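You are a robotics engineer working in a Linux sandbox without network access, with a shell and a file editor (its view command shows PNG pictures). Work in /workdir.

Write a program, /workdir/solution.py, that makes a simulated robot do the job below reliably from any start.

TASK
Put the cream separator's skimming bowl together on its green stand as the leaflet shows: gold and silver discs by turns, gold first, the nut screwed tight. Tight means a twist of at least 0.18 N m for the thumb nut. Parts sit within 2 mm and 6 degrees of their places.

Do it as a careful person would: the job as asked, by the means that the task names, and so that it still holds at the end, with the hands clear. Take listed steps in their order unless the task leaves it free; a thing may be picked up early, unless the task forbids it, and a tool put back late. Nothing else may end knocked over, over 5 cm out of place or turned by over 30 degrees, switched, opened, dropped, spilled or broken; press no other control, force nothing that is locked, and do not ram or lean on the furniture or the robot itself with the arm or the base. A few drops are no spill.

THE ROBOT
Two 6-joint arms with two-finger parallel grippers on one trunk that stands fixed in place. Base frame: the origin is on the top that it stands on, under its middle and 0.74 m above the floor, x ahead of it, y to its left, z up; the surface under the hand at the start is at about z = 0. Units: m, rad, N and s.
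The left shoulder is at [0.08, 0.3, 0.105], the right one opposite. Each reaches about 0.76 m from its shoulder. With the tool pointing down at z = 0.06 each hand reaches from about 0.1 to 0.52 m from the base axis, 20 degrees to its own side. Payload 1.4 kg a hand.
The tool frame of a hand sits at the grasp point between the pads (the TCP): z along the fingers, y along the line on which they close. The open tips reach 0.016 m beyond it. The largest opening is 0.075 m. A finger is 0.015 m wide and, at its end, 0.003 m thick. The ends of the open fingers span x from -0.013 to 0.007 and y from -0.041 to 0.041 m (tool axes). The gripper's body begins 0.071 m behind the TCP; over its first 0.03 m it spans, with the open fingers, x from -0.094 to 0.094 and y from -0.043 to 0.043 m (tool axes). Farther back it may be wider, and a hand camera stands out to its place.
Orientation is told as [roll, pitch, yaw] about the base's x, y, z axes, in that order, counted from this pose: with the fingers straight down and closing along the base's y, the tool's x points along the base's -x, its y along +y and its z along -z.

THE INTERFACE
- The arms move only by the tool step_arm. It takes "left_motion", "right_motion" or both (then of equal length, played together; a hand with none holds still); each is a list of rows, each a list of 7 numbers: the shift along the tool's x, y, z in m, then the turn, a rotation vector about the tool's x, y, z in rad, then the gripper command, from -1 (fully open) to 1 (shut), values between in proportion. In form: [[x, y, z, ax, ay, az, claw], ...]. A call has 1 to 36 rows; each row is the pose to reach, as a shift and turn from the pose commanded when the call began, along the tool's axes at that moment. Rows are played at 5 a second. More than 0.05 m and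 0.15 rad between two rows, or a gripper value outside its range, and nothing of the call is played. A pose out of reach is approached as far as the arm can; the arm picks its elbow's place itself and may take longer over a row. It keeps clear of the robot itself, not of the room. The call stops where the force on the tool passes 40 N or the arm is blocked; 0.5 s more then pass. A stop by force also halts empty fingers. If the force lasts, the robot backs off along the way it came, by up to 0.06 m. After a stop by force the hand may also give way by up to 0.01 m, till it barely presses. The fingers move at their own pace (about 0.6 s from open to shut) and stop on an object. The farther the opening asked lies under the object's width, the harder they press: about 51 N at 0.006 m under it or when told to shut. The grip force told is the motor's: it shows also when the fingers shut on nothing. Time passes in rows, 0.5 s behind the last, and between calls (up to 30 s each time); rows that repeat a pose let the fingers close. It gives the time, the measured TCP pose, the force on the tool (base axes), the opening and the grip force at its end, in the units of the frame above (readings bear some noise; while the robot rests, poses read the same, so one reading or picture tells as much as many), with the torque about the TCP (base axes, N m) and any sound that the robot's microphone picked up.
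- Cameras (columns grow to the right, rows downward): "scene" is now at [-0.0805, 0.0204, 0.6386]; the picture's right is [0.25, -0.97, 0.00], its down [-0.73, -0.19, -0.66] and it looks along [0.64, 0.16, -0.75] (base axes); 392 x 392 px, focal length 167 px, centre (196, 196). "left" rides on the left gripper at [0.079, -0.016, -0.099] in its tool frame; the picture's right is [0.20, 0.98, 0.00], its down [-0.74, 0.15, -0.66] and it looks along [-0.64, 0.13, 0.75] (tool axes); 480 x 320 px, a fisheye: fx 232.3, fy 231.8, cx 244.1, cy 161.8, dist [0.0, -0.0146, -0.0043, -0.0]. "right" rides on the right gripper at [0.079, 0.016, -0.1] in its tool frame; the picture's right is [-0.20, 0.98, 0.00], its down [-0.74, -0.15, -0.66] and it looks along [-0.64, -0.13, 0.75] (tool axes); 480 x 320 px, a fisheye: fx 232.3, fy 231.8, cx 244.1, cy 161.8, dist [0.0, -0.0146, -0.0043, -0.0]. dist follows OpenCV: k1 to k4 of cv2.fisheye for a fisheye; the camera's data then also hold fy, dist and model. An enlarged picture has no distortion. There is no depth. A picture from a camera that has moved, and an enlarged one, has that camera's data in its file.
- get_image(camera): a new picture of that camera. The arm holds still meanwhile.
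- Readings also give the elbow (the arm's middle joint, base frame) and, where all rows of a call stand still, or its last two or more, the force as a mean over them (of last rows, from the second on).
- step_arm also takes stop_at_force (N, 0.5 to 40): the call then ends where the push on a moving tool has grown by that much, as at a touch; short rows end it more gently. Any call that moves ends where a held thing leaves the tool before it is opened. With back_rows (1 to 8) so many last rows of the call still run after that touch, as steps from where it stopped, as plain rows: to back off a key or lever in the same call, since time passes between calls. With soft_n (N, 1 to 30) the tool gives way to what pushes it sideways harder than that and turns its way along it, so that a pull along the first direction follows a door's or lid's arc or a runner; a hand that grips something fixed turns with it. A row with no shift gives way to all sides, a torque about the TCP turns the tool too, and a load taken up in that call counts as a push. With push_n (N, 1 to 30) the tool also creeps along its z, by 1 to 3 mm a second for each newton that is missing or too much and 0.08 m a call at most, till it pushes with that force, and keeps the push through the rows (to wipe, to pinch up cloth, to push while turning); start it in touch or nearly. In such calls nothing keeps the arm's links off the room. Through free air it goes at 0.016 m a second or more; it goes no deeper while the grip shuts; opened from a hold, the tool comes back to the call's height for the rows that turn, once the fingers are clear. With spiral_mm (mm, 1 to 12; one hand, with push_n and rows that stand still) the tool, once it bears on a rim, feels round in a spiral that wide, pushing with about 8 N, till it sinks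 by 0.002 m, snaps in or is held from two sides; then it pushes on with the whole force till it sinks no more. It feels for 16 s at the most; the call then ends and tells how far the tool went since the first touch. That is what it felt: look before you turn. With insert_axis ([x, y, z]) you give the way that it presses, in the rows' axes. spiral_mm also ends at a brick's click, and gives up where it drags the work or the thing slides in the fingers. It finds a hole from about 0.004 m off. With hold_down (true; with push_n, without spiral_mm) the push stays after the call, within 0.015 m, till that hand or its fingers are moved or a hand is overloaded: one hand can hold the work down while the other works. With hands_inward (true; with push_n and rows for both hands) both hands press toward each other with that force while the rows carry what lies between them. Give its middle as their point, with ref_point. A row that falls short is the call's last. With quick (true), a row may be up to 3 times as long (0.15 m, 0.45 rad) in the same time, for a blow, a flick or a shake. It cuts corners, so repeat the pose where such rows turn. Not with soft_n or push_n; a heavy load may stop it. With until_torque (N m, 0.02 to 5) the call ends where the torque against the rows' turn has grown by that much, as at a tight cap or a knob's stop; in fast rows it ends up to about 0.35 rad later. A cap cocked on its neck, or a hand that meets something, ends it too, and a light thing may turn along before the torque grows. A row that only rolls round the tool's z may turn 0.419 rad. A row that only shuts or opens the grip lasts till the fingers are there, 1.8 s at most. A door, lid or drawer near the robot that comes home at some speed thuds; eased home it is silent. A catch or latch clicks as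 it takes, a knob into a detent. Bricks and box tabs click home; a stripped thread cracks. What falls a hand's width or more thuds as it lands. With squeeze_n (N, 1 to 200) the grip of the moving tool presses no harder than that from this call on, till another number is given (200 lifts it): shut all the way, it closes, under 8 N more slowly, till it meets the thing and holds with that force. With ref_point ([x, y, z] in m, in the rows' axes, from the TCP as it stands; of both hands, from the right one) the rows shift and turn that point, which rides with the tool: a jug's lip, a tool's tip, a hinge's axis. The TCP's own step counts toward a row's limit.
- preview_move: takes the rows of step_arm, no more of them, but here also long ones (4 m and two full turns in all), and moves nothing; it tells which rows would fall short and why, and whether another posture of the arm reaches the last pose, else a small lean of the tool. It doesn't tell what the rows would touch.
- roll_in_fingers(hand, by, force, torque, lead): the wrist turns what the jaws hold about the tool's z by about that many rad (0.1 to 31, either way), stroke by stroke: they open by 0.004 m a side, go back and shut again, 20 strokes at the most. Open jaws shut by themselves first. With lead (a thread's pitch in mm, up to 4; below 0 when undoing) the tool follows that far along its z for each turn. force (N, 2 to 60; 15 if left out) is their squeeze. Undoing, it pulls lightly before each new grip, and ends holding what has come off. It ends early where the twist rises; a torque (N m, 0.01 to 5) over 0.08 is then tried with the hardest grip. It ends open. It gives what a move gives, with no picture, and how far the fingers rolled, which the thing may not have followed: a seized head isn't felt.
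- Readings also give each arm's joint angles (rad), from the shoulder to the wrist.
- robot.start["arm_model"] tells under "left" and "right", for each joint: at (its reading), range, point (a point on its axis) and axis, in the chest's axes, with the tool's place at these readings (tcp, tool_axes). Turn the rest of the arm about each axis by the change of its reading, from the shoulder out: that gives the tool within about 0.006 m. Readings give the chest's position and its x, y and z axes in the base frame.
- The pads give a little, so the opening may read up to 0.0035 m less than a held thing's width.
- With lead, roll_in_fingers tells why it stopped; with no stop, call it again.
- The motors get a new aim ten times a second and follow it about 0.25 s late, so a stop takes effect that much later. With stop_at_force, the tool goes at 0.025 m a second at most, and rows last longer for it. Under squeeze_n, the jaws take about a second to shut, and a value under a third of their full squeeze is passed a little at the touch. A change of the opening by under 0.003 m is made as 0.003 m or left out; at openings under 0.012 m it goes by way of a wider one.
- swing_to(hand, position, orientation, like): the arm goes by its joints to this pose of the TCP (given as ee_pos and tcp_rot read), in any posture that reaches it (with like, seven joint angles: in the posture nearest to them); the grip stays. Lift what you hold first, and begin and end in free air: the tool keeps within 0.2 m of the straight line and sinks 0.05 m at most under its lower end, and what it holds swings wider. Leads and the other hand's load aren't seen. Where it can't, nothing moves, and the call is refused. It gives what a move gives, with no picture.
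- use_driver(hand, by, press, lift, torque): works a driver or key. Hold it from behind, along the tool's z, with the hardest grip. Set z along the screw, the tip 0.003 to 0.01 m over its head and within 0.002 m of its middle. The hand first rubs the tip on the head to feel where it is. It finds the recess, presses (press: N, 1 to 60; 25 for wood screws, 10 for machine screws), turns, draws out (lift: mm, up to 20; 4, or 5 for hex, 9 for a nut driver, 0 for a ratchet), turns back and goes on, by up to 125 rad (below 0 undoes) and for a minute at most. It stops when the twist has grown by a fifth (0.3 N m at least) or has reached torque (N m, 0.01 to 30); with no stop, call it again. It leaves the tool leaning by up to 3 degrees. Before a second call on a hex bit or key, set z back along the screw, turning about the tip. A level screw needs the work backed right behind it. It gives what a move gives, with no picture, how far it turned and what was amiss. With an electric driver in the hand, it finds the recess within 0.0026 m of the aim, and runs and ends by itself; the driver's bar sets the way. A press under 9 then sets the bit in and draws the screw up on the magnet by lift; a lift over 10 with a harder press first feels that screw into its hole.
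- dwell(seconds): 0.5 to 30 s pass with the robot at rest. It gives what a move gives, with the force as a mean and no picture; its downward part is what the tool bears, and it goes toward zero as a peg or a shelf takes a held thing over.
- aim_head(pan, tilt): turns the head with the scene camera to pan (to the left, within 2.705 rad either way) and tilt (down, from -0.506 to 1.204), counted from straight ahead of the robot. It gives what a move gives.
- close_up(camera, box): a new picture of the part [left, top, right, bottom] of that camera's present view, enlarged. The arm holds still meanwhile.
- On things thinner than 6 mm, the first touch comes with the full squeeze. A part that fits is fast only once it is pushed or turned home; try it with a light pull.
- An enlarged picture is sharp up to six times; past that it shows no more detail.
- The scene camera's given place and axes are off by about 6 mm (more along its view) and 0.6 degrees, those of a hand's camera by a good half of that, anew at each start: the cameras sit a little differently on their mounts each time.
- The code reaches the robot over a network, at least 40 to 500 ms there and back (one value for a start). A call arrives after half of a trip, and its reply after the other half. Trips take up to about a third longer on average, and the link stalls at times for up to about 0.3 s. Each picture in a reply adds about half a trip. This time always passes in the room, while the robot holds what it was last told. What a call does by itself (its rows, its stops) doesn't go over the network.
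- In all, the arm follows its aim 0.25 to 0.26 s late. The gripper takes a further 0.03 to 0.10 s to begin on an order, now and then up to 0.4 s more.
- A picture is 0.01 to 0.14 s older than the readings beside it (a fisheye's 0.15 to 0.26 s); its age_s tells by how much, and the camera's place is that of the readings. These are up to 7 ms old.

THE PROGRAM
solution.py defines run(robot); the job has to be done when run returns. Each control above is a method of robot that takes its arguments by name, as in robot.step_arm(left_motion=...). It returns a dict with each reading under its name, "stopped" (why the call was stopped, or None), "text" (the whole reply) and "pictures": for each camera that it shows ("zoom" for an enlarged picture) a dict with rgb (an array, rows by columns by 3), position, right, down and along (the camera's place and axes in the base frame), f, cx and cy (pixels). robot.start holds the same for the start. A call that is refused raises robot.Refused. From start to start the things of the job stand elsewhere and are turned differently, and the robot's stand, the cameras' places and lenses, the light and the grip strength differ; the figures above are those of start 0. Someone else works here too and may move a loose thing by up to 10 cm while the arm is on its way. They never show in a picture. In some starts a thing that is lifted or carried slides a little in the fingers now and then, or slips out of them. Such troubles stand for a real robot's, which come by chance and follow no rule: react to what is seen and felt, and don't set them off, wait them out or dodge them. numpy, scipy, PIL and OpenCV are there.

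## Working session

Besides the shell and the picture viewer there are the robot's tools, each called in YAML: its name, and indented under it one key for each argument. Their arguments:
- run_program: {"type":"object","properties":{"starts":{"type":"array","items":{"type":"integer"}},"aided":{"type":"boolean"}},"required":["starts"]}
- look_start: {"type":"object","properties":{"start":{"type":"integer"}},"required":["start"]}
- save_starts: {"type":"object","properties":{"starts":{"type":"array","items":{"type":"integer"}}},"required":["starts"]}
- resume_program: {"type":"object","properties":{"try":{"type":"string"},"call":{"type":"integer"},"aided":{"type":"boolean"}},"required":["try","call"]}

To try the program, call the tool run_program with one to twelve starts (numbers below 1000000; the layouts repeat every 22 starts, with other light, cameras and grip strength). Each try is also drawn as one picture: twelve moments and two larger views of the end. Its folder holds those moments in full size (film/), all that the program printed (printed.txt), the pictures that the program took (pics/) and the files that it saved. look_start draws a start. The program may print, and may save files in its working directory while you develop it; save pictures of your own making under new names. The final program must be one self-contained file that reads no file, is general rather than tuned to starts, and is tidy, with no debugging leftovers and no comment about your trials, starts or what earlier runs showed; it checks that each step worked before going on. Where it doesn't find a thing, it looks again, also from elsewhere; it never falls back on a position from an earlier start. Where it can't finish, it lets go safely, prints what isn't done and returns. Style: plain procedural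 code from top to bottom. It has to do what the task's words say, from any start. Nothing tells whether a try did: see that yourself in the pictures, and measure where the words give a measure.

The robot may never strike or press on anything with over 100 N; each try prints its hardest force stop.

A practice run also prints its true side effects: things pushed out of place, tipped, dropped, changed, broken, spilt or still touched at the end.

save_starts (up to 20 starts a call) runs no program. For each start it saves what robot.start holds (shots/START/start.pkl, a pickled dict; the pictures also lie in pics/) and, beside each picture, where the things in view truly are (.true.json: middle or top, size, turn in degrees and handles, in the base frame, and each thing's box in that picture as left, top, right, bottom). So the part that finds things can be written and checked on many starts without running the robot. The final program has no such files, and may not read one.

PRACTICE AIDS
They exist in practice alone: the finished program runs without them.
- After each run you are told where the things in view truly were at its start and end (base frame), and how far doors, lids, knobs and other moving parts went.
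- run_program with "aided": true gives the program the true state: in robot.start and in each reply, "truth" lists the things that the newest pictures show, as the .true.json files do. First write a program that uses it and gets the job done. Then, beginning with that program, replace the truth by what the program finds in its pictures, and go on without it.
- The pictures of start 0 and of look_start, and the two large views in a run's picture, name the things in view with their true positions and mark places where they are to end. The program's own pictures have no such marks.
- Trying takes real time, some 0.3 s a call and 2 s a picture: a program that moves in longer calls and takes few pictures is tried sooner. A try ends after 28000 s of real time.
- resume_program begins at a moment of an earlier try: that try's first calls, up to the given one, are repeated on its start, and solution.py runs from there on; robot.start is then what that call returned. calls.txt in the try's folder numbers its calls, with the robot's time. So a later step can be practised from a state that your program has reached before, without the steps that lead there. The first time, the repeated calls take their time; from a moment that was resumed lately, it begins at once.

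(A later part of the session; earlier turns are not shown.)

run_program:
  starts: [78,80,86,73,45,46]

```text
start 78: the program ran to its end; ended at 614 s after 292 calls; force stops 0; side effects: none; picture: runs/041_start78/film.png
truly, at the start (base frame, m): bowl stand middle [0.392, 0.014, 0.061], turned -23.0 degrees; rubber ring middle [0.287, -0.214, 0.02], turned -90.0 degrees; distributor middle [0.382, -0.214, 0.037], turned -90.0 degrees; studded disc middle [0.243, 0.332, 0.014], turned -5.0 degrees; plain disc middle [0.371, 0.215, 0.026], turned -50.0 degrees; studded disc middle [0.461, 0.215, 0.026], turned -10.0 degrees; plain disc middle [0.281, 0.214, 0.026], turned 30.0 degrees; studded disc middle [0.229, -0.035, 0.008], turned -115.0 degrees; plain disc middle [0.5, 0.311, 0.016], turned -63.0 degrees; studded disc middle [0.371, 0.305, 0.026], turned 150.0 degrees; plain disc middle [0.377, -0.124, 0.026], turned -170.0 degrees; dividing disc middle [0.467, -0.124, 0.033], turned -90.0 degrees; bowl hood middle [0.495, -0.234, 0.042], turned 140.0 degrees; thumb nut middle [0.329, -0.286, 0.015], turned -147.0 degrees; disc board middle [0.371, 0.26, 0.019], turned -90.0 degrees; hood board middle [0.377, -0.21, 0.019], turned -90.0 degrees
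truly, at the end (base frame, m): bowl stand middle [0.393, 0.015, 0.061], turned -23.0 degrees; rubber ring middle [0.393, 0.015, 0.038], turned -71.0 degrees; studded disc middle [0.392, 0.015, 0.066], turned 24.0 degrees; plain disc middle [0.393, 0.015, 0.069], turned -75.0 degrees; studded disc middle [0.392, 0.015, 0.059], turned -37.0 degrees; plain disc middle [0.392, 0.015, 0.062], turned 10.0 degrees; plain disc middle [0.393, 0.015, 0.076], turned -161.0 degrees; studded disc middle [0.393, 0.015, 0.052], turned 108.0 degrees; dividing disc middle [0.393, 0.014, 0.087], turned -50.0 degrees; bowl hood middle [0.393, 0.015, 0.074], turned 170.0 degrees; thumb nut middle [0.393, 0.015, 0.115], turned -147.0 degrees; green t-shirt middle [0.442, 0.518, 0.038], its own corners (two of the hem, then the upper outer ends) [[0.372, 0.519, 0.006], [0.429, 0.518, 0.005], [0.469, 0.424, 0.005], [0.382, 0.6, 0.009]], the middle of its top edge [0.534, 0.512, 0.006], 21% lying open; wash pan middle [0.435, 0.515, 0.038], turned -90.0 degrees; disc board middle [0.371, 0.26, 0.019], turned -90.0 degrees; hood board middle [0.377, -0.21, 0.019], turned -90.0 degrees
Trying again: the disc is not where it was
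The bowl is together and its nut is tight.

start 80: the program ran to its end; ended at 616 s after 291 calls; force stops 0; side effects: none; picture: runs/041_start80/film.png
truly, at the start (base frame, m): bowl stand middle [0.426, 0.028, 0.061], turned 72.0 degrees; rubber ring middle [0.242, -0.212, 0.02], turned -94.0 degrees; distributor middle [0.342, -0.205, 0.037], turned 88.0 degrees; studded disc middle [0.276, 0.303, 0.026], turned -89.0 degrees; plain disc middle [0.367, 0.214, 0.026], turned -49.0 degrees; studded disc middle [0.457, 0.215, 0.026], turned -9.0 degrees; plain disc middle [0.277, 0.213, 0.026], turned 31.0 degrees; studded disc middle [0.177, -0.207, 0.012], turned -85.0 degrees; plain disc middle [0.456, 0.305, 0.026], turned 111.0 degrees; studded disc middle [0.366, 0.304, 0.026], turned 151.0 degrees; plain disc middle [0.338, -0.128, 0.026], turned -174.0 degrees; dividing disc middle [0.427, -0.135, 0.033], turned -94.0 degrees; bowl hood middle [0.411, -0.259, 0.042], turned -88.0 degrees; thumb nut middle [0.296, -0.297, 0.015], turned -94.0 degrees; disc board middle [0.366, 0.259, 0.019], turned -89.0 degrees; hood board middle [0.332, -0.214, 0.019], turned -94.0 degrees
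truly, at the end (base frame, m): bowl stand middle [0.426, 0.028, 0.061], turned 71.0 degrees; studded disc middle [0.427, 0.029, 0.066], turned -146.0 degrees; plain disc middle [0.427, 0.029, 0.055], turned -70.0 degrees; studded disc middle [0.427, 0.028, 0.059], turned -33.0 degrees; plain disc middle [0.427, 0.029, 0.076], turned 6.0 degrees; plain disc middle [0.427, 0.03, 0.069], turned 74.0 degrees; studded disc middle [0.427, 0.029, 0.052], turned 113.0 degrees; dividing disc middle [0.426, 0.029, 0.087], turned -98.0 degrees; bowl hood middle [0.427, 0.029, 0.074], turned -61.0 degrees; thumb nut middle [0.426, 0.028, 0.115], turned -93.0 degrees; green t-shirt middle [0.442, 0.518, 0.038], its own corners (two of the hem, then the upper outer ends) [[0.372, 0.519, 0.006], [0.429, 0.518, 0.005], [0.469, 0.424, 0.005], [0.382, 0.6, 0.009]], the middle of its top edge [0.534, 0.512, 0.006], 21% lying open; wash pan middle [0.435, 0.515, 0.038], turned -90.0 degrees; disc board middle [0.366, 0.259, 0.019], turned -89.0 degrees; hood board middle [0.332, -0.214, 0.019], turned -94.0 degrees
The bowl is together and its nut is tight.

start 86: the program ran to its end; ended at 717 s after 292 calls; force stops 0; side effects: none; picture: runs/041_start86/film.png
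truly, at the start (base frame, m): bowl stand middle [0.388, 0.049, 0.061], turned 98.0 degrees; rubber ring middle [0.287, -0.214, 0.02], turned -90.0 degrees; distributor middle [0.382, -0.214, 0.037], turned -90.0 degrees; studded disc middle [0.235, 0.309, 0.014], turned -172.0 degrees; plain disc middle [0.377, 0.213, 0.026], turned -50.0 degrees; studded disc middle [0.467, 0.213, 0.026], turned -10.0 degrees; plain disc middle [0.287, 0.213, 0.026], turned 30.0 degrees; studded disc middle [0.223, -0.118, 0.013], turned 116.0 degrees; plain disc middle [0.467, 0.303, 0.026], turned 110.0 degrees; studded disc middle [0.377, 0.303, 0.026], turned 150.0 degrees; plain disc middle [0.321, -0.147, 0.016], turned -88.0 degrees; dividing disc middle [0.467, -0.124, 0.033], turned -90.0 degrees; bowl hood middle [0.526, -0.289, 0.039], turned -130.0 degrees; thumb nut middle [0.361, -0.276, 0.015], turned -10.0 degrees; disc board middle [0.377, 0.258, 0.019], turned -90.0 degrees; hood board middle [0.377, -0.21, 0.019], turned -90.0 degrees
truly, at the end (base frame, m): bowl stand middle [0.388, 0.049, 0.061], turned 98.0 degrees; studded disc middle [0.387, 0.05, 0.073], turned 108.0 degrees; plain disc middle [0.387, 0.049, 0.062], turned -71.0 degrees; studded disc middle [0.387, 0.05, 0.052], turned -33.0 degrees; plain disc middle [0.387, 0.05, 0.055], turned 14.0 degrees; plain disc middle [0.387, 0.05, 0.069], turned 62.0 degrees; studded disc middle [0.387, 0.049, 0.059], turned 103.0 degrees; dividing disc middle [0.387, 0.05, 0.087], turned -45.0 degrees; bowl hood middle [0.387, 0.049, 0.074], turned -91.0 degrees; thumb nut middle [0.388, 0.049, 0.115], turned -4.0 degrees; green t-shirt middle [0.442, 0.518, 0.038], its own corners (two of the hem,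 then the upper outer ends) [[0.372, 0.519, 0.006], [0.429, 0.518, 0.005], [0.469, 0.424, 0.005], [0.382, 0.6, 0.009]], the middle of its top edge [0.534, 0.512, 0.006], 21% lying open; wash pan middle [0.435, 0.515, 0.038], turned -90.0 degrees; disc board middle [0.377, 0.258, 0.019], turned -90.0 degrees; hood board middle [0.377, -0.21, 0.019], turned -90.0 degrees
The bowl is together and its nut is tight.

start 73: the program ran to its end; ended at 642 s after 313 calls; force stops 0; side effects: none; picture: runs/041_start73/film.png
truly, at the start (base frame, m): bowl stand middle [0.422, 0.079, 0.061], turned -103.0 degrees; rubber ring middle [0.265, -0.175, 0.02], turned -89.0 degrees; distributor middle [0.462, -0.174, 0.037], turned -109.0 degrees; studded disc middle [0.225, 0.363, 0.014], turned -128.0 degrees; plain disc middle [0.368, 0.258, 0.026], turned -46.0 degrees; studded disc middle [0.458, 0.264, 0.026], turned -6.0 degrees; plain disc middle [0.284, 0.188, 0.012], turned 26.0 degrees; studded disc middle [0.22, -0.029, 0.012], turned -147.0 degrees; plain disc middle [0.452, 0.354, 0.026], turned 114.0 degrees; studded disc middle [0.362, 0.348, 0.026], turned 154.0 degrees; plain disc middle [0.319, -0.122, 0.016], turned -43.0 degrees; dividing disc middle [0.444, -0.083, 0.033], turned -89.0 degrees; bowl hood middle [0.241, -0.271, 0.042], turned 15.0 degrees; thumb nut middle [0.356, -0.243, 0.015], turned 132.0 degrees; disc board middle [0.365, 0.303, 0.019], turned -86.0 degrees; hood board middle [0.355, -0.17, 0.019], turned -89.0 degrees
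truly, at the end (base frame, m): bowl stand middle [0.422, 0.08, 0.061], turned -103.0 degrees; studded disc middle [0.423, 0.079, 0.073], turned 73.0 degrees; plain disc middle [0.423, 0.08, 0.055], turned -69.0 degrees; studded disc middle [0.423, 0.08, 0.052], turned -33.0 degrees; plain disc middle [0.423, 0.079, 0.069], turned 73.0 degrees; plain disc middle [0.423, 0.079, 0.062], turned 74.0 degrees; studded disc middle [0.423, 0.079, 0.059], turned 114.0 degrees; dividing disc middle [0.423, 0.079, 0.087], turned -96.0 degrees; bowl hood middle [0.423, 0.079, 0.074], turned 53.0 degrees; thumb nut middle [0.422, 0.08, 0.115], turned 111.0 degrees; green t-shirt middle [0.442, 0.568, 0.038], its own corners (two of the hem, then the upper outer ends) [[0.372, 0.569, 0.006], [0.429, 0.568, 0.005], [0.469, 0.474, 0.005], [0.382, 0.65, 0.009]], the middle of its top edge [0.534, 0.562, 0.006], 21% lying open; wash pan middle [0.435, 0.565, 0.038], turned -90.0 degrees; disc board middle [0.365, 0.303, 0.019], turned -86.0 degrees; hood board middle [0.355, -0.17, 0.019], turned -89.0 degrees
Trying again: the nut is not where it was
The bowl is together and its nut is tight.

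start 45: the program ran to its end; ended at 579 s after 292 calls; force stops 0; side effects: none; picture: runs/041_start45/film.png
truly, at the start (base frame, m): bowl stand middle [0.37, 0.042, 0.061], turned -94.0 degrees; rubber ring middle [0.215, -0.213, 0.02], turned -92.0 degrees; distributor middle [0.405, -0.207, 0.037], turned 120.0 degrees; studded disc middle [0.235, 0.294, 0.026], turned -90.0 degrees; plain disc middle [0.326, 0.205, 0.026], turned -50.0 degrees; studded disc middle [0.416, 0.206, 0.026], turned -10.0 degrees; plain disc middle [0.219, 0.152, 0.014], turned -20.0 degrees; studded disc middle [0.165, -0.066, 0.012], turned 172.0 degrees; plain disc middle [0.466, 0.296, 0.015], turned 180.0 degrees; studded disc middle [0.325, 0.295, 0.026], turned 150.0 degrees; plain disc middle [0.31, -0.081, 0.014], turned 174.0 degrees; dividing disc middle [0.398, -0.129, 0.033], turned -92.0 degrees; bowl hood middle [0.395, -0.292, 0.042], turned -79.0 degrees; thumb nut middle [0.298, -0.269, 0.015], turned 179.0 degrees; disc board middle [0.326, 0.25, 0.019], turned -90.0 degrees; hood board middle [0.305, -0.212, 0.019], turned -92.0 degrees
truly, at the end (base frame, m): bowl stand middle [0.37, 0.042, 0.061], turned -94.0 degrees; studded disc middle [0.37, 0.043, 0.066], turned -171.0 degrees; plain disc middle [0.37, 0.042, 0.055], turned -71.0 degrees; studded disc middle [0.37, 0.043, 0.059], turned -35.0 degrees; plain disc middle [0.37, 0.042, 0.062], turned 9.0 degrees; plain disc middle [0.371, 0.042, 0.076], turned -176.0 degrees; studded disc middle [0.37, 0.042, 0.052], turned 110.0 degrees; bowl hood middle [0.37, 0.042, 0.074], turned -38.0 degrees; thumb nut middle [0.37, 0.042, 0.115], turned 176.0 degrees; green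 t-shirt middle [0.392, 0.518, 0.038], its own corners (two of the hem, then the upper outer ends) [[0.322, 0.519, 0.006], [0.379, 0.518, 0.005], [0.419, 0.424, 0.005], [0.332, 0.6, 0.009]], the middle of its top edge [0.484, 0.512, 0.006], 21% lying open; wash pan middle [0.385, 0.515, 0.038], turned -90.0 degrees; disc board middle [0.325, 0.25, 0.019], turned -90.0 degrees; hood board middle [0.305, -0.212, 0.019], turned -92.0 degrees
The bowl is together and its nut is tight.

start 46: the program ran to its end; ended at 680 s after 321 calls; force stops 0; side effects: none; picture: runs/041_start46/film.png
truly, at the start (base frame, m): bowl stand middle [0.403, 0.051, 0.061], turned 101.0 degrees; rubber ring middle [0.287, -0.214, 0.02], turned -90.0 degrees; distributor middle [0.382, -0.214, 0.037], turned -90.0 degrees; studded disc middle [0.249, 0.324, 0.016], turned 110.0 degrees; plain disc middle [0.376, 0.217, 0.026], turned -50.0 degrees; studded disc middle [0.466, 0.217, 0.026], turned -10.0 degrees; plain disc middle [0.286, 0.216, 0.026], turned 30.0 degrees; studded disc middle [0.224, -0.17, 0.013], turned -117.0 degrees; plain disc middle [0.465, 0.307, 0.026], turned 110.0 degrees; studded disc middle [0.375, 0.307, 0.026], turned 150.0 degrees; plain disc middle [0.377, -0.124, 0.026], turned -170.0 degrees; dividing disc middle [0.474, -0.077, 0.022], turned -159.0 degrees; bowl hood middle [0.48, -0.293, 0.042], turned 33.0 degrees; thumb nut middle [0.312, -0.273, 0.015], turned 91.0 degrees; disc board middle [0.375, 0.262, 0.019], turned -90.0 degrees; hood board middle [0.377, -0.21, 0.019], turned -90.0 degrees
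truly, at the end (base frame, m): bowl stand middle [0.403, 0.05, 0.061], turned 101.0 degrees; studded disc middle [0.403, 0.051, 0.073], turned -38.0 degrees; plain disc middle [0.402, 0.051, 0.069], turned -71.0 degrees; studded disc middle [0.403, 0.051, 0.052], turned -33.0 degrees; plain disc middle [0.403, 0.051, 0.055], turned 15.0 degrees; plain disc middle [0.404, 0.051, 0.076], turned 63.0 degrees; studded disc middle [0.403, 0.051, 0.059], turned 103.0 degrees; dividing disc middle [0.404, 0.05, 0.087], turned -174.0 degrees; bowl hood middle [0.404, 0.05, 0.074], turned 70.0 degrees; thumb nut middle [0.403, 0.05, 0.115], turned 76.0 degrees; green t-shirt middle [0.442, 0.518, 0.038], its own corners (two of the hem, then the upper outer ends) [[0.372, 0.519, 0.006], [0.429, 0.518, 0.005], [0.469, 0.424, 0.005], [0.382, 0.6, 0.009]], the middle of its top edge [0.534, 0.512, 0.006], 21% lying open; wash pan middle [0.435, 0.515, 0.038], turned -90.0 degrees; disc board middle [0.376, 0.262, 0.019], turned -90.0 degrees; hood board middle [0.377, -0.21, 0.019], turned -90.0 degrees
Trying again: stopped in row 4 (left hand): the held thing left the tool; the commanded pose is now the measured one
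The bowl is together and its nut is tight.
```

View /workdir/runs/041_start46/film.png

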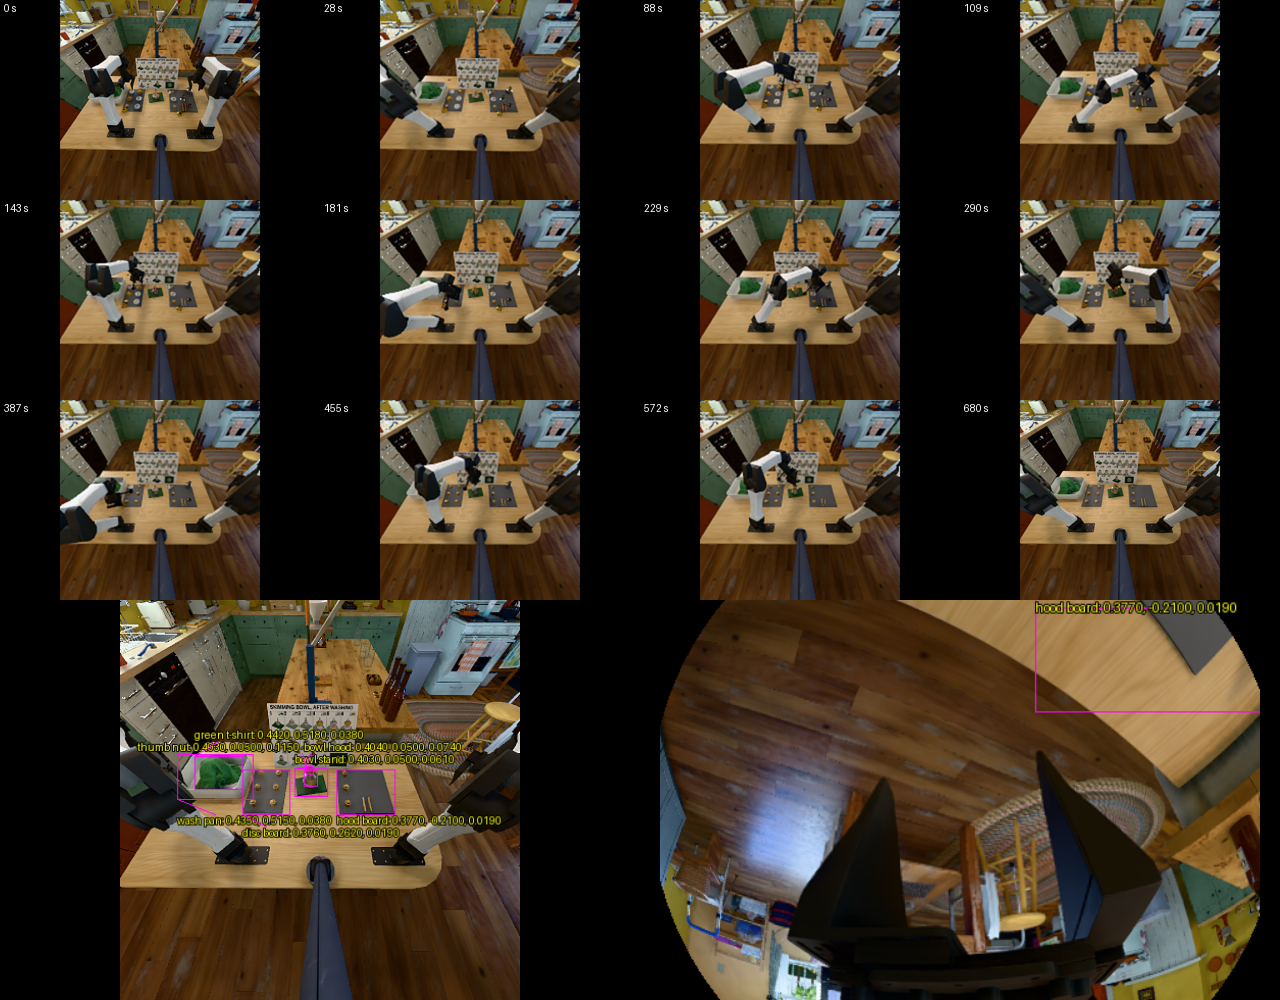

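```bash
cd /workdir; ls runs/041_start46; cat runs/041_start46/printed.txt; cat runs/041_start73/printed.txt
```

```text
calls.txt
film
film.png
pics
printed.txt
solution.py
Trying again: stopped in row 4 (left hand): the held thing left the tool; the commanded pose is now the measured one
The bowl is together and its nut is tight.
Trying again: the nut is not where it was
The bowl is together and its nut is tight.
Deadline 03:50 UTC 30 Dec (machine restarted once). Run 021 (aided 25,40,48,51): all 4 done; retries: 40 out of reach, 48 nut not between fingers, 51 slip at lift
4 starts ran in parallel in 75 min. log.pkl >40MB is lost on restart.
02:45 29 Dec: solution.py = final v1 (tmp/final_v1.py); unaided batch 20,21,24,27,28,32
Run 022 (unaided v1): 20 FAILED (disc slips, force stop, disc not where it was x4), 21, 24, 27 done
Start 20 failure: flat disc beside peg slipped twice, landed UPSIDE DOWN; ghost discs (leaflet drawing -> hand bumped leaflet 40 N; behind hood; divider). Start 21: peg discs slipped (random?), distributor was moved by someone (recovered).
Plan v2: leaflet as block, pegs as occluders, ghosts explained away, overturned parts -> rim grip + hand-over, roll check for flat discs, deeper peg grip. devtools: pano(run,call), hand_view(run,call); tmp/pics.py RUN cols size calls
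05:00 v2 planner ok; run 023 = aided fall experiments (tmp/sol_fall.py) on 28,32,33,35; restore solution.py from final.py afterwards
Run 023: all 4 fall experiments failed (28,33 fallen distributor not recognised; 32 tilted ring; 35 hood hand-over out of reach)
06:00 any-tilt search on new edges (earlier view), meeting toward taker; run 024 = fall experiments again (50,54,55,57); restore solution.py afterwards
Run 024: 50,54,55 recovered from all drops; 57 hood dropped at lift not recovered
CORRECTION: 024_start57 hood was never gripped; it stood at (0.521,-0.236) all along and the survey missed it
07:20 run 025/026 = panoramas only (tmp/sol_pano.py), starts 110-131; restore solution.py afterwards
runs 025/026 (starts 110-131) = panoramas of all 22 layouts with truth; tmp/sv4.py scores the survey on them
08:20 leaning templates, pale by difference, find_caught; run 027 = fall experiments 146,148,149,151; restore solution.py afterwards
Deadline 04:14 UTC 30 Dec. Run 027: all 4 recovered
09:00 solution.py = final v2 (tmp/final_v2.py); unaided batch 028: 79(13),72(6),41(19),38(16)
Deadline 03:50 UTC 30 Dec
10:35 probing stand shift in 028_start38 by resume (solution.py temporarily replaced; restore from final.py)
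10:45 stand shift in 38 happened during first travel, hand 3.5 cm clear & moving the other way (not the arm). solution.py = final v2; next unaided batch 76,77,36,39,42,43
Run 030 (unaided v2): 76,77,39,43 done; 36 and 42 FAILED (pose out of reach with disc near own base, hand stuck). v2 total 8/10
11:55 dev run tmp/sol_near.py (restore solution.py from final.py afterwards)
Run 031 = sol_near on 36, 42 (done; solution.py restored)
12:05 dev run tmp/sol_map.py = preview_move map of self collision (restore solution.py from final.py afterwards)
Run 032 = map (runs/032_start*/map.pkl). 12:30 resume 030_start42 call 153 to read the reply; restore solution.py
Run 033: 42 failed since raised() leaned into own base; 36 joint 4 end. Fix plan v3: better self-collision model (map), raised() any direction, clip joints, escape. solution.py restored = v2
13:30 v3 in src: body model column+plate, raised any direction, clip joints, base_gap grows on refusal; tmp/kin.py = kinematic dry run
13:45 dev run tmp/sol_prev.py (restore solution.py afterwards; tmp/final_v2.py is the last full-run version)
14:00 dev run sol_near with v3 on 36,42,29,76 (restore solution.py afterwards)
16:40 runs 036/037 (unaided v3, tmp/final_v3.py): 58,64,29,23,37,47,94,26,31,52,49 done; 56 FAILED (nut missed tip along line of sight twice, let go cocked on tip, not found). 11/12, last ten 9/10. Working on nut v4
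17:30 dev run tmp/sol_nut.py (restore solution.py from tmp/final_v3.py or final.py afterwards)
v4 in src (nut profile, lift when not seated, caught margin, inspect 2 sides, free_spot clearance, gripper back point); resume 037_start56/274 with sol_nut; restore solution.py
```

```bash
cd /workdir; cmp solution.py tmp/final_v4.py && echo same
```

```text
same
```

run_program:
  starts: [22,59,60,61,62,65]

```text
start 22: the program ran to its end; ended at 576 s after 287 calls; force stops 0; side effects: none; picture: runs/042_start22/film.png
truly, at the start (base frame, m): bowl stand middle [0.441, 0.136, 0.061], turned -84.0 degrees; rubber ring middle [0.287, -0.114, 0.02], turned -90.0 degrees; distributor middle [0.39, -0.106, 0.037], turned -19.0 degrees; studded disc middle [0.231, 0.397, 0.016], turned -144.0 degrees; plain disc middle [0.346, 0.261, 0.016], turned 175.0 degrees; studded disc middle [0.446, 0.295, 0.026], turned -15.0 degrees; plain disc middle [0.247, 0.262, 0.015], turned 30.0 degrees; studded disc middle [0.222, -0.036, 0.012], turned -107.0 degrees; plain disc middle [0.453, 0.385, 0.026], turned 105.0 degrees; studded disc middle [0.364, 0.393, 0.026], turned 145.0 degrees; plain disc middle [0.377, -0.024, 0.026], turned -170.0 degrees; dividing disc middle [0.467, -0.024, 0.033], turned -90.0 degrees; bowl hood middle [0.474, -0.199, 0.042], turned 169.0 degrees; thumb nut middle [0.303, -0.196, 0.015], turned 149.0 degrees; disc board middle [0.36, 0.348, 0.019], turned -95.0 degrees; hood board middle [0.377, -0.11, 0.019], turned -90.0 degrees
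truly, at the end (base frame, m): bowl stand middle [0.441, 0.136, 0.061], turned -84.0 degrees; rubber ring middle [0.441, 0.136, 0.038], turned -53.0 degrees; studded disc middle [0.441, 0.137, 0.073], turned -149.0 degrees; plain disc middle [0.441, 0.136, 0.076], turned -150.0 degrees; studded disc middle [0.441, 0.137, 0.052], turned -38.0 degrees; plain disc middle [0.441, 0.136, 0.069], turned 79.0 degrees; plain disc middle [0.441, 0.137, 0.055], turned 70.0 degrees; studded disc middle [0.441, 0.136, 0.059], turned 103.0 degrees; plain disc middle [0.441, 0.136, 0.062], turned -149.0 degrees; dividing disc middle [0.441, 0.136, 0.087], turned -106.0 degrees; bowl hood middle [0.442, 0.136, 0.074], turned -172.0 degrees; thumb nut middle [0.441, 0.136, 0.115], turned 160.0 degrees; disc board middle [0.36, 0.348, 0.019], turned -95.0 degrees; green t-shirt middle [0.442, 0.618, 0.038], its own corners (two of the hem, then the upper outer ends) [[0.372, 0.619, 0.006], [0.429, 0.618, 0.005], [0.469, 0.524, 0.005], [0.382, 0.7, 0.009]], the middle of its top edge [0.534, 0.612, 0.006], 21% lying open; wash pan middle [0.435, 0.615, 0.038], turned -90.0 degrees
The bowl is together and its nut is tight.

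start 59: the program ran to its end; ended at 711 s after 322 calls; force stops 0; side effects: none; picture: runs/042_start59/film.png
truly, at the start (base frame, m): bowl stand middle [0.38, 0.044, 0.061], turned 104.0 degrees; rubber ring middle [0.273, -0.198, 0.02], turned -88.0 degrees; distributor middle [0.368, -0.195, 0.037], turned -88.0 degrees; studded disc middle [0.287, 0.303, 0.026], turned -90.0 degrees; plain disc middle [0.377, 0.213, 0.026], turned -50.0 degrees; studded disc middle [0.467, 0.213, 0.026], turned -10.0 degrees; plain disc middle [0.287, 0.213, 0.026], turned 30.0 degrees; studded disc middle [0.21, -0.119, 0.013], turned 23.0 degrees; plain disc middle [0.528, 0.301, 0.013], turned 35.0 degrees; studded disc middle [0.377, 0.303, 0.026], turned 150.0 degrees; plain disc middle [0.31, -0.092, 0.016], turned -168.0 degrees; dividing disc middle [0.443, -0.148, 0.023], turned -75.0 degrees; bowl hood middle [0.511, -0.298, 0.038], turned 63.0 degrees; thumb nut middle [0.371, -0.271, 0.015], turned -168.0 degrees; disc board middle [0.377, 0.258, 0.019], turned -90.0 degrees; hood board middle [0.363, -0.191, 0.019], turned -88.0 degrees
truly, at the end (base frame, m): bowl stand middle [0.381, 0.044, 0.061], turned 103.0 degrees; rubber ring middle [0.38, 0.043, 0.038], turned -64.0 degrees; studded disc middle [0.381, 0.045, 0.065], turned -139.0 degrees; plain disc middle [0.382, 0.044, 0.062], turned -73.0 degrees; studded disc middle [0.381, 0.044, 0.052], turned -37.0 degrees; plain disc middle [0.381, 0.044, 0.055], turned 12.0 degrees; plain disc middle [0.381, 0.044, 0.076], turned -24.0 degrees; studded disc middle [0.381, 0.045, 0.058], turned 101.0 degrees; bowl hood middle [0.381, 0.044, 0.074], turned 108.0 degrees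; thumb nut middle [0.381, 0.044, 0.115], turned -117.0 degrees; green t-shirt middle [0.442, 0.52, 0.038], its own corners (two of the hem, then the upper outer ends) [[0.372, 0.52, 0.006], [0.429, 0.52, 0.005], [0.47, 0.426, 0.005], [0.382, 0.602, 0.009]], the middle of its top edge [0.534, 0.514, 0.006], 21% lying open; wash pan middle [0.435, 0.517, 0.038], turned -90.0 degrees; disc board middle [0.377, 0.258, 0.019], turned -90.0 degrees; hood board middle [0.363, -0.192, 0.019], turned -88.0 degrees
Trying again: the disc is not where it was
Trying again: the disc is not where it was
The bowl is together and its nut is tight.

start 60: the program ran to its end; ended at 590 s after 289 calls; force stops 0; side effects: none; picture: runs/042_start60/film.png
truly, at the start (base frame, m): bowl stand middle [0.415, 0.071, 0.061], turned -85.0 degrees; rubber ring middle [0.287, -0.164, 0.02], turned -90.0 degrees; distributor middle [0.382, -0.164, 0.037], turned -90.0 degrees; studded disc middle [0.278, 0.355, 0.026], turned -91.0 degrees; plain disc middle [0.366, 0.209, 0.014], turned 94.0 degrees; studded disc middle [0.457, 0.262, 0.026], turned -11.0 degrees; plain disc middle [0.277, 0.265, 0.026], turned 29.0 degrees; studded disc middle [0.285, -0.006, 0.008], turned 42.0 degrees; plain disc middle [0.458, 0.352, 0.026], turned 109.0 degrees; studded disc middle [0.368, 0.353, 0.026], turned 149.0 degrees; plain disc middle [0.377, -0.074, 0.026], turned -170.0 degrees; dividing disc middle [0.467, -0.074, 0.033], turned -90.0 degrees; bowl hood middle [0.476, -0.19, 0.042], turned -126.0 degrees; thumb nut middle [0.303, -0.246, 0.015], turned 105.0 degrees; disc board middle [0.368, 0.308, 0.019], turned -91.0 degrees; hood board middle [0.377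, -0.16, 0.019], turned -90.0 degrees
truly, at the end (base frame, m): bowl stand middle [0.415, 0.071, 0.061], turned -85.0 degrees; studded disc middle [0.415, 0.071, 0.066], turned -156.0 degrees; plain disc middle [0.416, 0.072, 0.076], turned 116.0 degrees; studded disc middle [0.416, 0.072, 0.059], turned -39.0 degrees; plain disc middle [0.416, 0.071, 0.069], turned -15.0 degrees; studded disc middle [0.416, 0.072, 0.073], turned 72.0 degrees; plain disc middle [0.415, 0.071, 0.055], turned 67.0 degrees; studded disc middle [0.416, 0.071, 0.052], turned 108.0 degrees; plain disc middle [0.416, 0.072, 0.062], turned -153.0 degrees; dividing disc middle [0.416, 0.071, 0.087], turned -103.0 degrees; bowl hood middle [0.416, 0.071, 0.074], turned -95.0 degrees; thumb nut middle [0.415, 0.071, 0.115], turned 100.0 degrees; green t-shirt middle [0.442, 0.568, 0.038], its own corners (two of the hem, then the upper outer ends) [[0.372, 0.569, 0.006], [0.429, 0.568, 0.005], [0.469, 0.474, 0.005], [0.382, 0.65, 0.009]], the middle of its top edge [0.534, 0.562, 0.006], 21% lying open; wash pan middle [0.435, 0.565, 0.038], turned -90.0 degrees; disc board middle [0.368, 0.308, 0.019], turned -91.0 degrees; hood board middle [0.377, -0.16, 0.019], turned -90.0 degrees
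The bowl is together and its nut is tight.

start 61: the program ran to its end; ended at 647 s after 292 calls; force stops 0; side effects: none; picture: runs/042_start61/film.png
truly, at the start (base frame, m): bowl stand middle [0.437, 0.076, 0.061], turned -87.0 degrees; rubber ring middle [0.287, -0.164, 0.02], turned -90.0 degrees; distributor middle [0.397, -0.176, 0.037], turned 112.0 degrees; studded disc middle [0.287, 0.353, 0.026], turned -90.0 degrees; plain disc middle [0.377, 0.263, 0.026], turned -50.0 degrees; studded disc middle [0.467, 0.263, 0.026], turned -10.0 degrees; plain disc middle [0.266, 0.21, 0.014], turned -145.0 degrees; studded disc middle [0.297, 0.01, 0.008], turned 15.0 degrees; plain disc middle [0.467, 0.353, 0.026], turned 110.0 degrees; studded disc middle [0.377, 0.353, 0.026], turned 150.0 degrees; plain disc middle [0.331, -0.076, 0.016], turned 37.0 degrees; dividing disc middle [0.467, -0.074, 0.033], turned -90.0 degrees; bowl hood middle [0.491, -0.249, 0.042], turned 9.0 degrees; thumb nut middle [0.347, -0.245, 0.015], turned -90.0 degrees; disc board middle [0.377, 0.308, 0.019], turned -90.0 degrees; hood board middle [0.377, -0.16, 0.019], turned -90.0 degrees
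truly, at the end (base frame, m): bowl stand middle [0.437, 0.076, 0.061], turned -87.0 degrees; rubber ring middle [0.438, 0.076, 0.038], turned -61.0 degrees; studded disc middle [0.436, 0.076, 0.066], turned -144.0 degrees; plain disc middle [0.437, 0.076, 0.062], turned -74.0 degrees; studded disc middle [0.437, 0.076, 0.059], turned -36.0 degrees; plain disc middle [0.437, 0.076, 0.069], turned -104.0 degrees; studded disc middle [0.436, 0.076, 0.073], turned 37.0 degrees; plain disc middle [0.437, 0.076, 0.055], turned 73.0 degrees; studded disc middle [0.437, 0.076, 0.052], turned 109.0 degrees; dividing disc middle [0.436, 0.076, 0.087], turned -87.0 degrees; bowl hood middle [0.437, 0.075, 0.074], turned 42.0 degrees; thumb nut middle [0.437, 0.076, 0.115], turned -90.0 degrees; green t-shirt middle [0.442, 0.568, 0.038], its own corners (two of the hem, then the upper outer ends) [[0.372, 0.569, 0.006], [0.429, 0.568, 0.005], [0.469, 0.474, 0.005], [0.382, 0.65, 0.009]], the middle of its top edge [0.534, 0.562, 0.006], 21% lying open; wash pan middle [0.435, 0.565, 0.038], turned -90.0 degrees; disc board middle [0.377, 0.308, 0.019], turned -90.0 degrees; hood board middle [0.377, -0.16, 0.019], turned -90.0 degrees
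The bowl is together and its nut is tight.

start 62: the program ran to its end; ended at 768 s after 350 calls; force stops 0; side effects: none; picture: runs/042_start62/film.png
truly, at the start (base frame, m): bowl stand middle [0.407, 0.045, 0.061], turned -89.0 degrees; rubber ring middle [0.287, -0.214, 0.02], turned -90.0 degrees; distributor middle [0.388, -0.194, 0.037], turned -2.0 degrees; studded disc middle [0.241, 0.322, 0.016], turned 170.0 degrees; plain disc middle [0.369, 0.215, 0.026], turned -50.0 degrees; studded disc middle [0.457, 0.16, 0.014], turned -90.0 degrees; plain disc middle [0.279, 0.216, 0.026], turned 30.0 degrees; studded disc middle [0.265, -0.058, 0.008], turned -30.0 degrees; plain disc middle [0.46, 0.305, 0.026], turned 110.0 degrees; studded disc middle [0.37, 0.305, 0.026], turned 150.0 degrees; plain disc middle [0.377, -0.124, 0.026], turned -170.0 degrees; dividing disc middle [0.467, -0.124, 0.033], turned -90.0 degrees; bowl hood middle [0.509, -0.277, 0.042], turned 159.0 degrees; thumb nut middle [0.382, -0.274, 0.015], turned -23.0 degrees; disc board middle [0.369, 0.26, 0.019], turned -90.0 degrees; hood board middle [0.377, -0.21, 0.019], turned -90.0 degrees
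truly, at the end (base frame, m): bowl stand middle [0.407, 0.045, 0.061], turned -90.0 degrees; studded disc middle [0.406, 0.045, 0.073], turned -3.0 degrees; plain disc middle [0.406, 0.046, 0.062], turned -72.0 degrees; studded disc middle [0.406, 0.046, 0.059], turned -80.0 degrees; plain disc middle [0.406, 0.046, 0.055], turned 14.0 degrees; plain disc middle [0.407, 0.045, 0.076], turned 62.0 degrees; studded disc middle [0.406, 0.046, 0.052], turned 111.0 degrees; dividing disc middle [0.406, 0.045, 0.087], turned -100.0 degrees; bowl hood middle [0.406, 0.045, 0.074], turned -163.0 degrees; thumb nut middle [0.407, 0.045, 0.115], turned -18.0 degrees; green t-shirt middle [0.442, 0.518, 0.038], its own corners (two of the hem, then the upper outer ends) [[0.372, 0.519, 0.006], [0.429, 0.518, 0.005], [0.469, 0.424, 0.005], [0.382, 0.6, 0.009]], the middle of its top edge [0.534, 0.512, 0.006], 21% lying open; wash pan middle [0.435, 0.515, 0.038], turned -90.0 degrees; disc board middle [0.37, 0.26, 0.019], turned -90.0 degrees; hood board middle [0.377, -0.21, 0.019], turned -90.0 degrees
Trying again: stopped in row 5 (left hand): the held thing left the tool; the commanded pose is now the measured one
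Trying again: the disc has turned in the fingers
The bowl is together and its nut is tight.

start 65: the program ran to its end; ended at 571 s after 292 calls; force stops 0; side effects: none; picture: runs/042_start65/film.png
truly, at the start (base frame, m): bowl stand middle [0.407, 0.013, 0.061], turned -6.0 degrees; rubber ring middle [0.264, -0.219, 0.02], turned -89.0 degrees; distributor middle [0.346, -0.225, 0.037], turned 62.0 degrees; studded disc middle [0.267, 0.308, 0.026], turned -91.0 degrees; plain disc middle [0.355, 0.216, 0.026], turned -51.0 degrees; studded disc middle [0.445, 0.215, 0.026], turned -11.0 degrees; plain disc middle [0.265, 0.218, 0.026], turned 29.0 degrees; studded disc middle [0.23, -0.061, 0.008], turned -157.0 degrees; plain disc middle [0.507, 0.312, 0.013], turned -60.0 degrees; studded disc middle [0.357, 0.306, 0.026], turned 149.0 degrees; plain disc middle [0.352, -0.127, 0.026], turned -169.0 degrees; dividing disc middle [0.442, -0.125, 0.033], turned -89.0 degrees; bowl hood middle [0.509, -0.275, 0.039], turned -73.0 degrees; thumb nut middle [0.326, -0.299, 0.015], turned -89.0 degrees; disc board middle [0.356, 0.261, 0.019], turned -91.0 degrees; hood board middle [0.354, -0.213, 0.019], turned -89.0 degrees
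truly, at the end (base frame, m): bowl stand middle [0.407, 0.013, 0.061], turned -6.0 degrees; studded disc middle [0.407, 0.014, 0.066], turned -158.0 degrees; plain disc middle [0.407, 0.013, 0.055], turned -70.0 degrees; studded disc middle [0.407, 0.014, 0.052], turned -37.0 degrees; plain disc middle [0.407, 0.014, 0.069], turned -7.0 degrees; plain disc middle [0.407, 0.014, 0.076], turned -112.0 degrees; studded disc middle [0.407, 0.014, 0.059], turned 110.0 degrees; bowl hood middle [0.407, 0.013, 0.074], turned -36.0 degrees; thumb nut middle [0.407, 0.013, 0.115], turned -78.0 degrees; green t-shirt middle [0.442, 0.518, 0.038], its own corners (two of the hem, then the upper outer ends) [[0.372, 0.519, 0.006], [0.429, 0.518, 0.005], [0.469, 0.424, 0.005], [0.382, 0.6, 0.009]], the middle of its top edge [0.534, 0.512, 0.006], 21% lying open; wash pan middle [0.435, 0.515, 0.038], turned -90.0 degrees; disc board middle [0.356, 0.261, 0.019], turned -91.0 degrees; hood board middle [0.354, -0.213, 0.019], turned -89.0 degrees
The bowl is together and its nut is tight.
```

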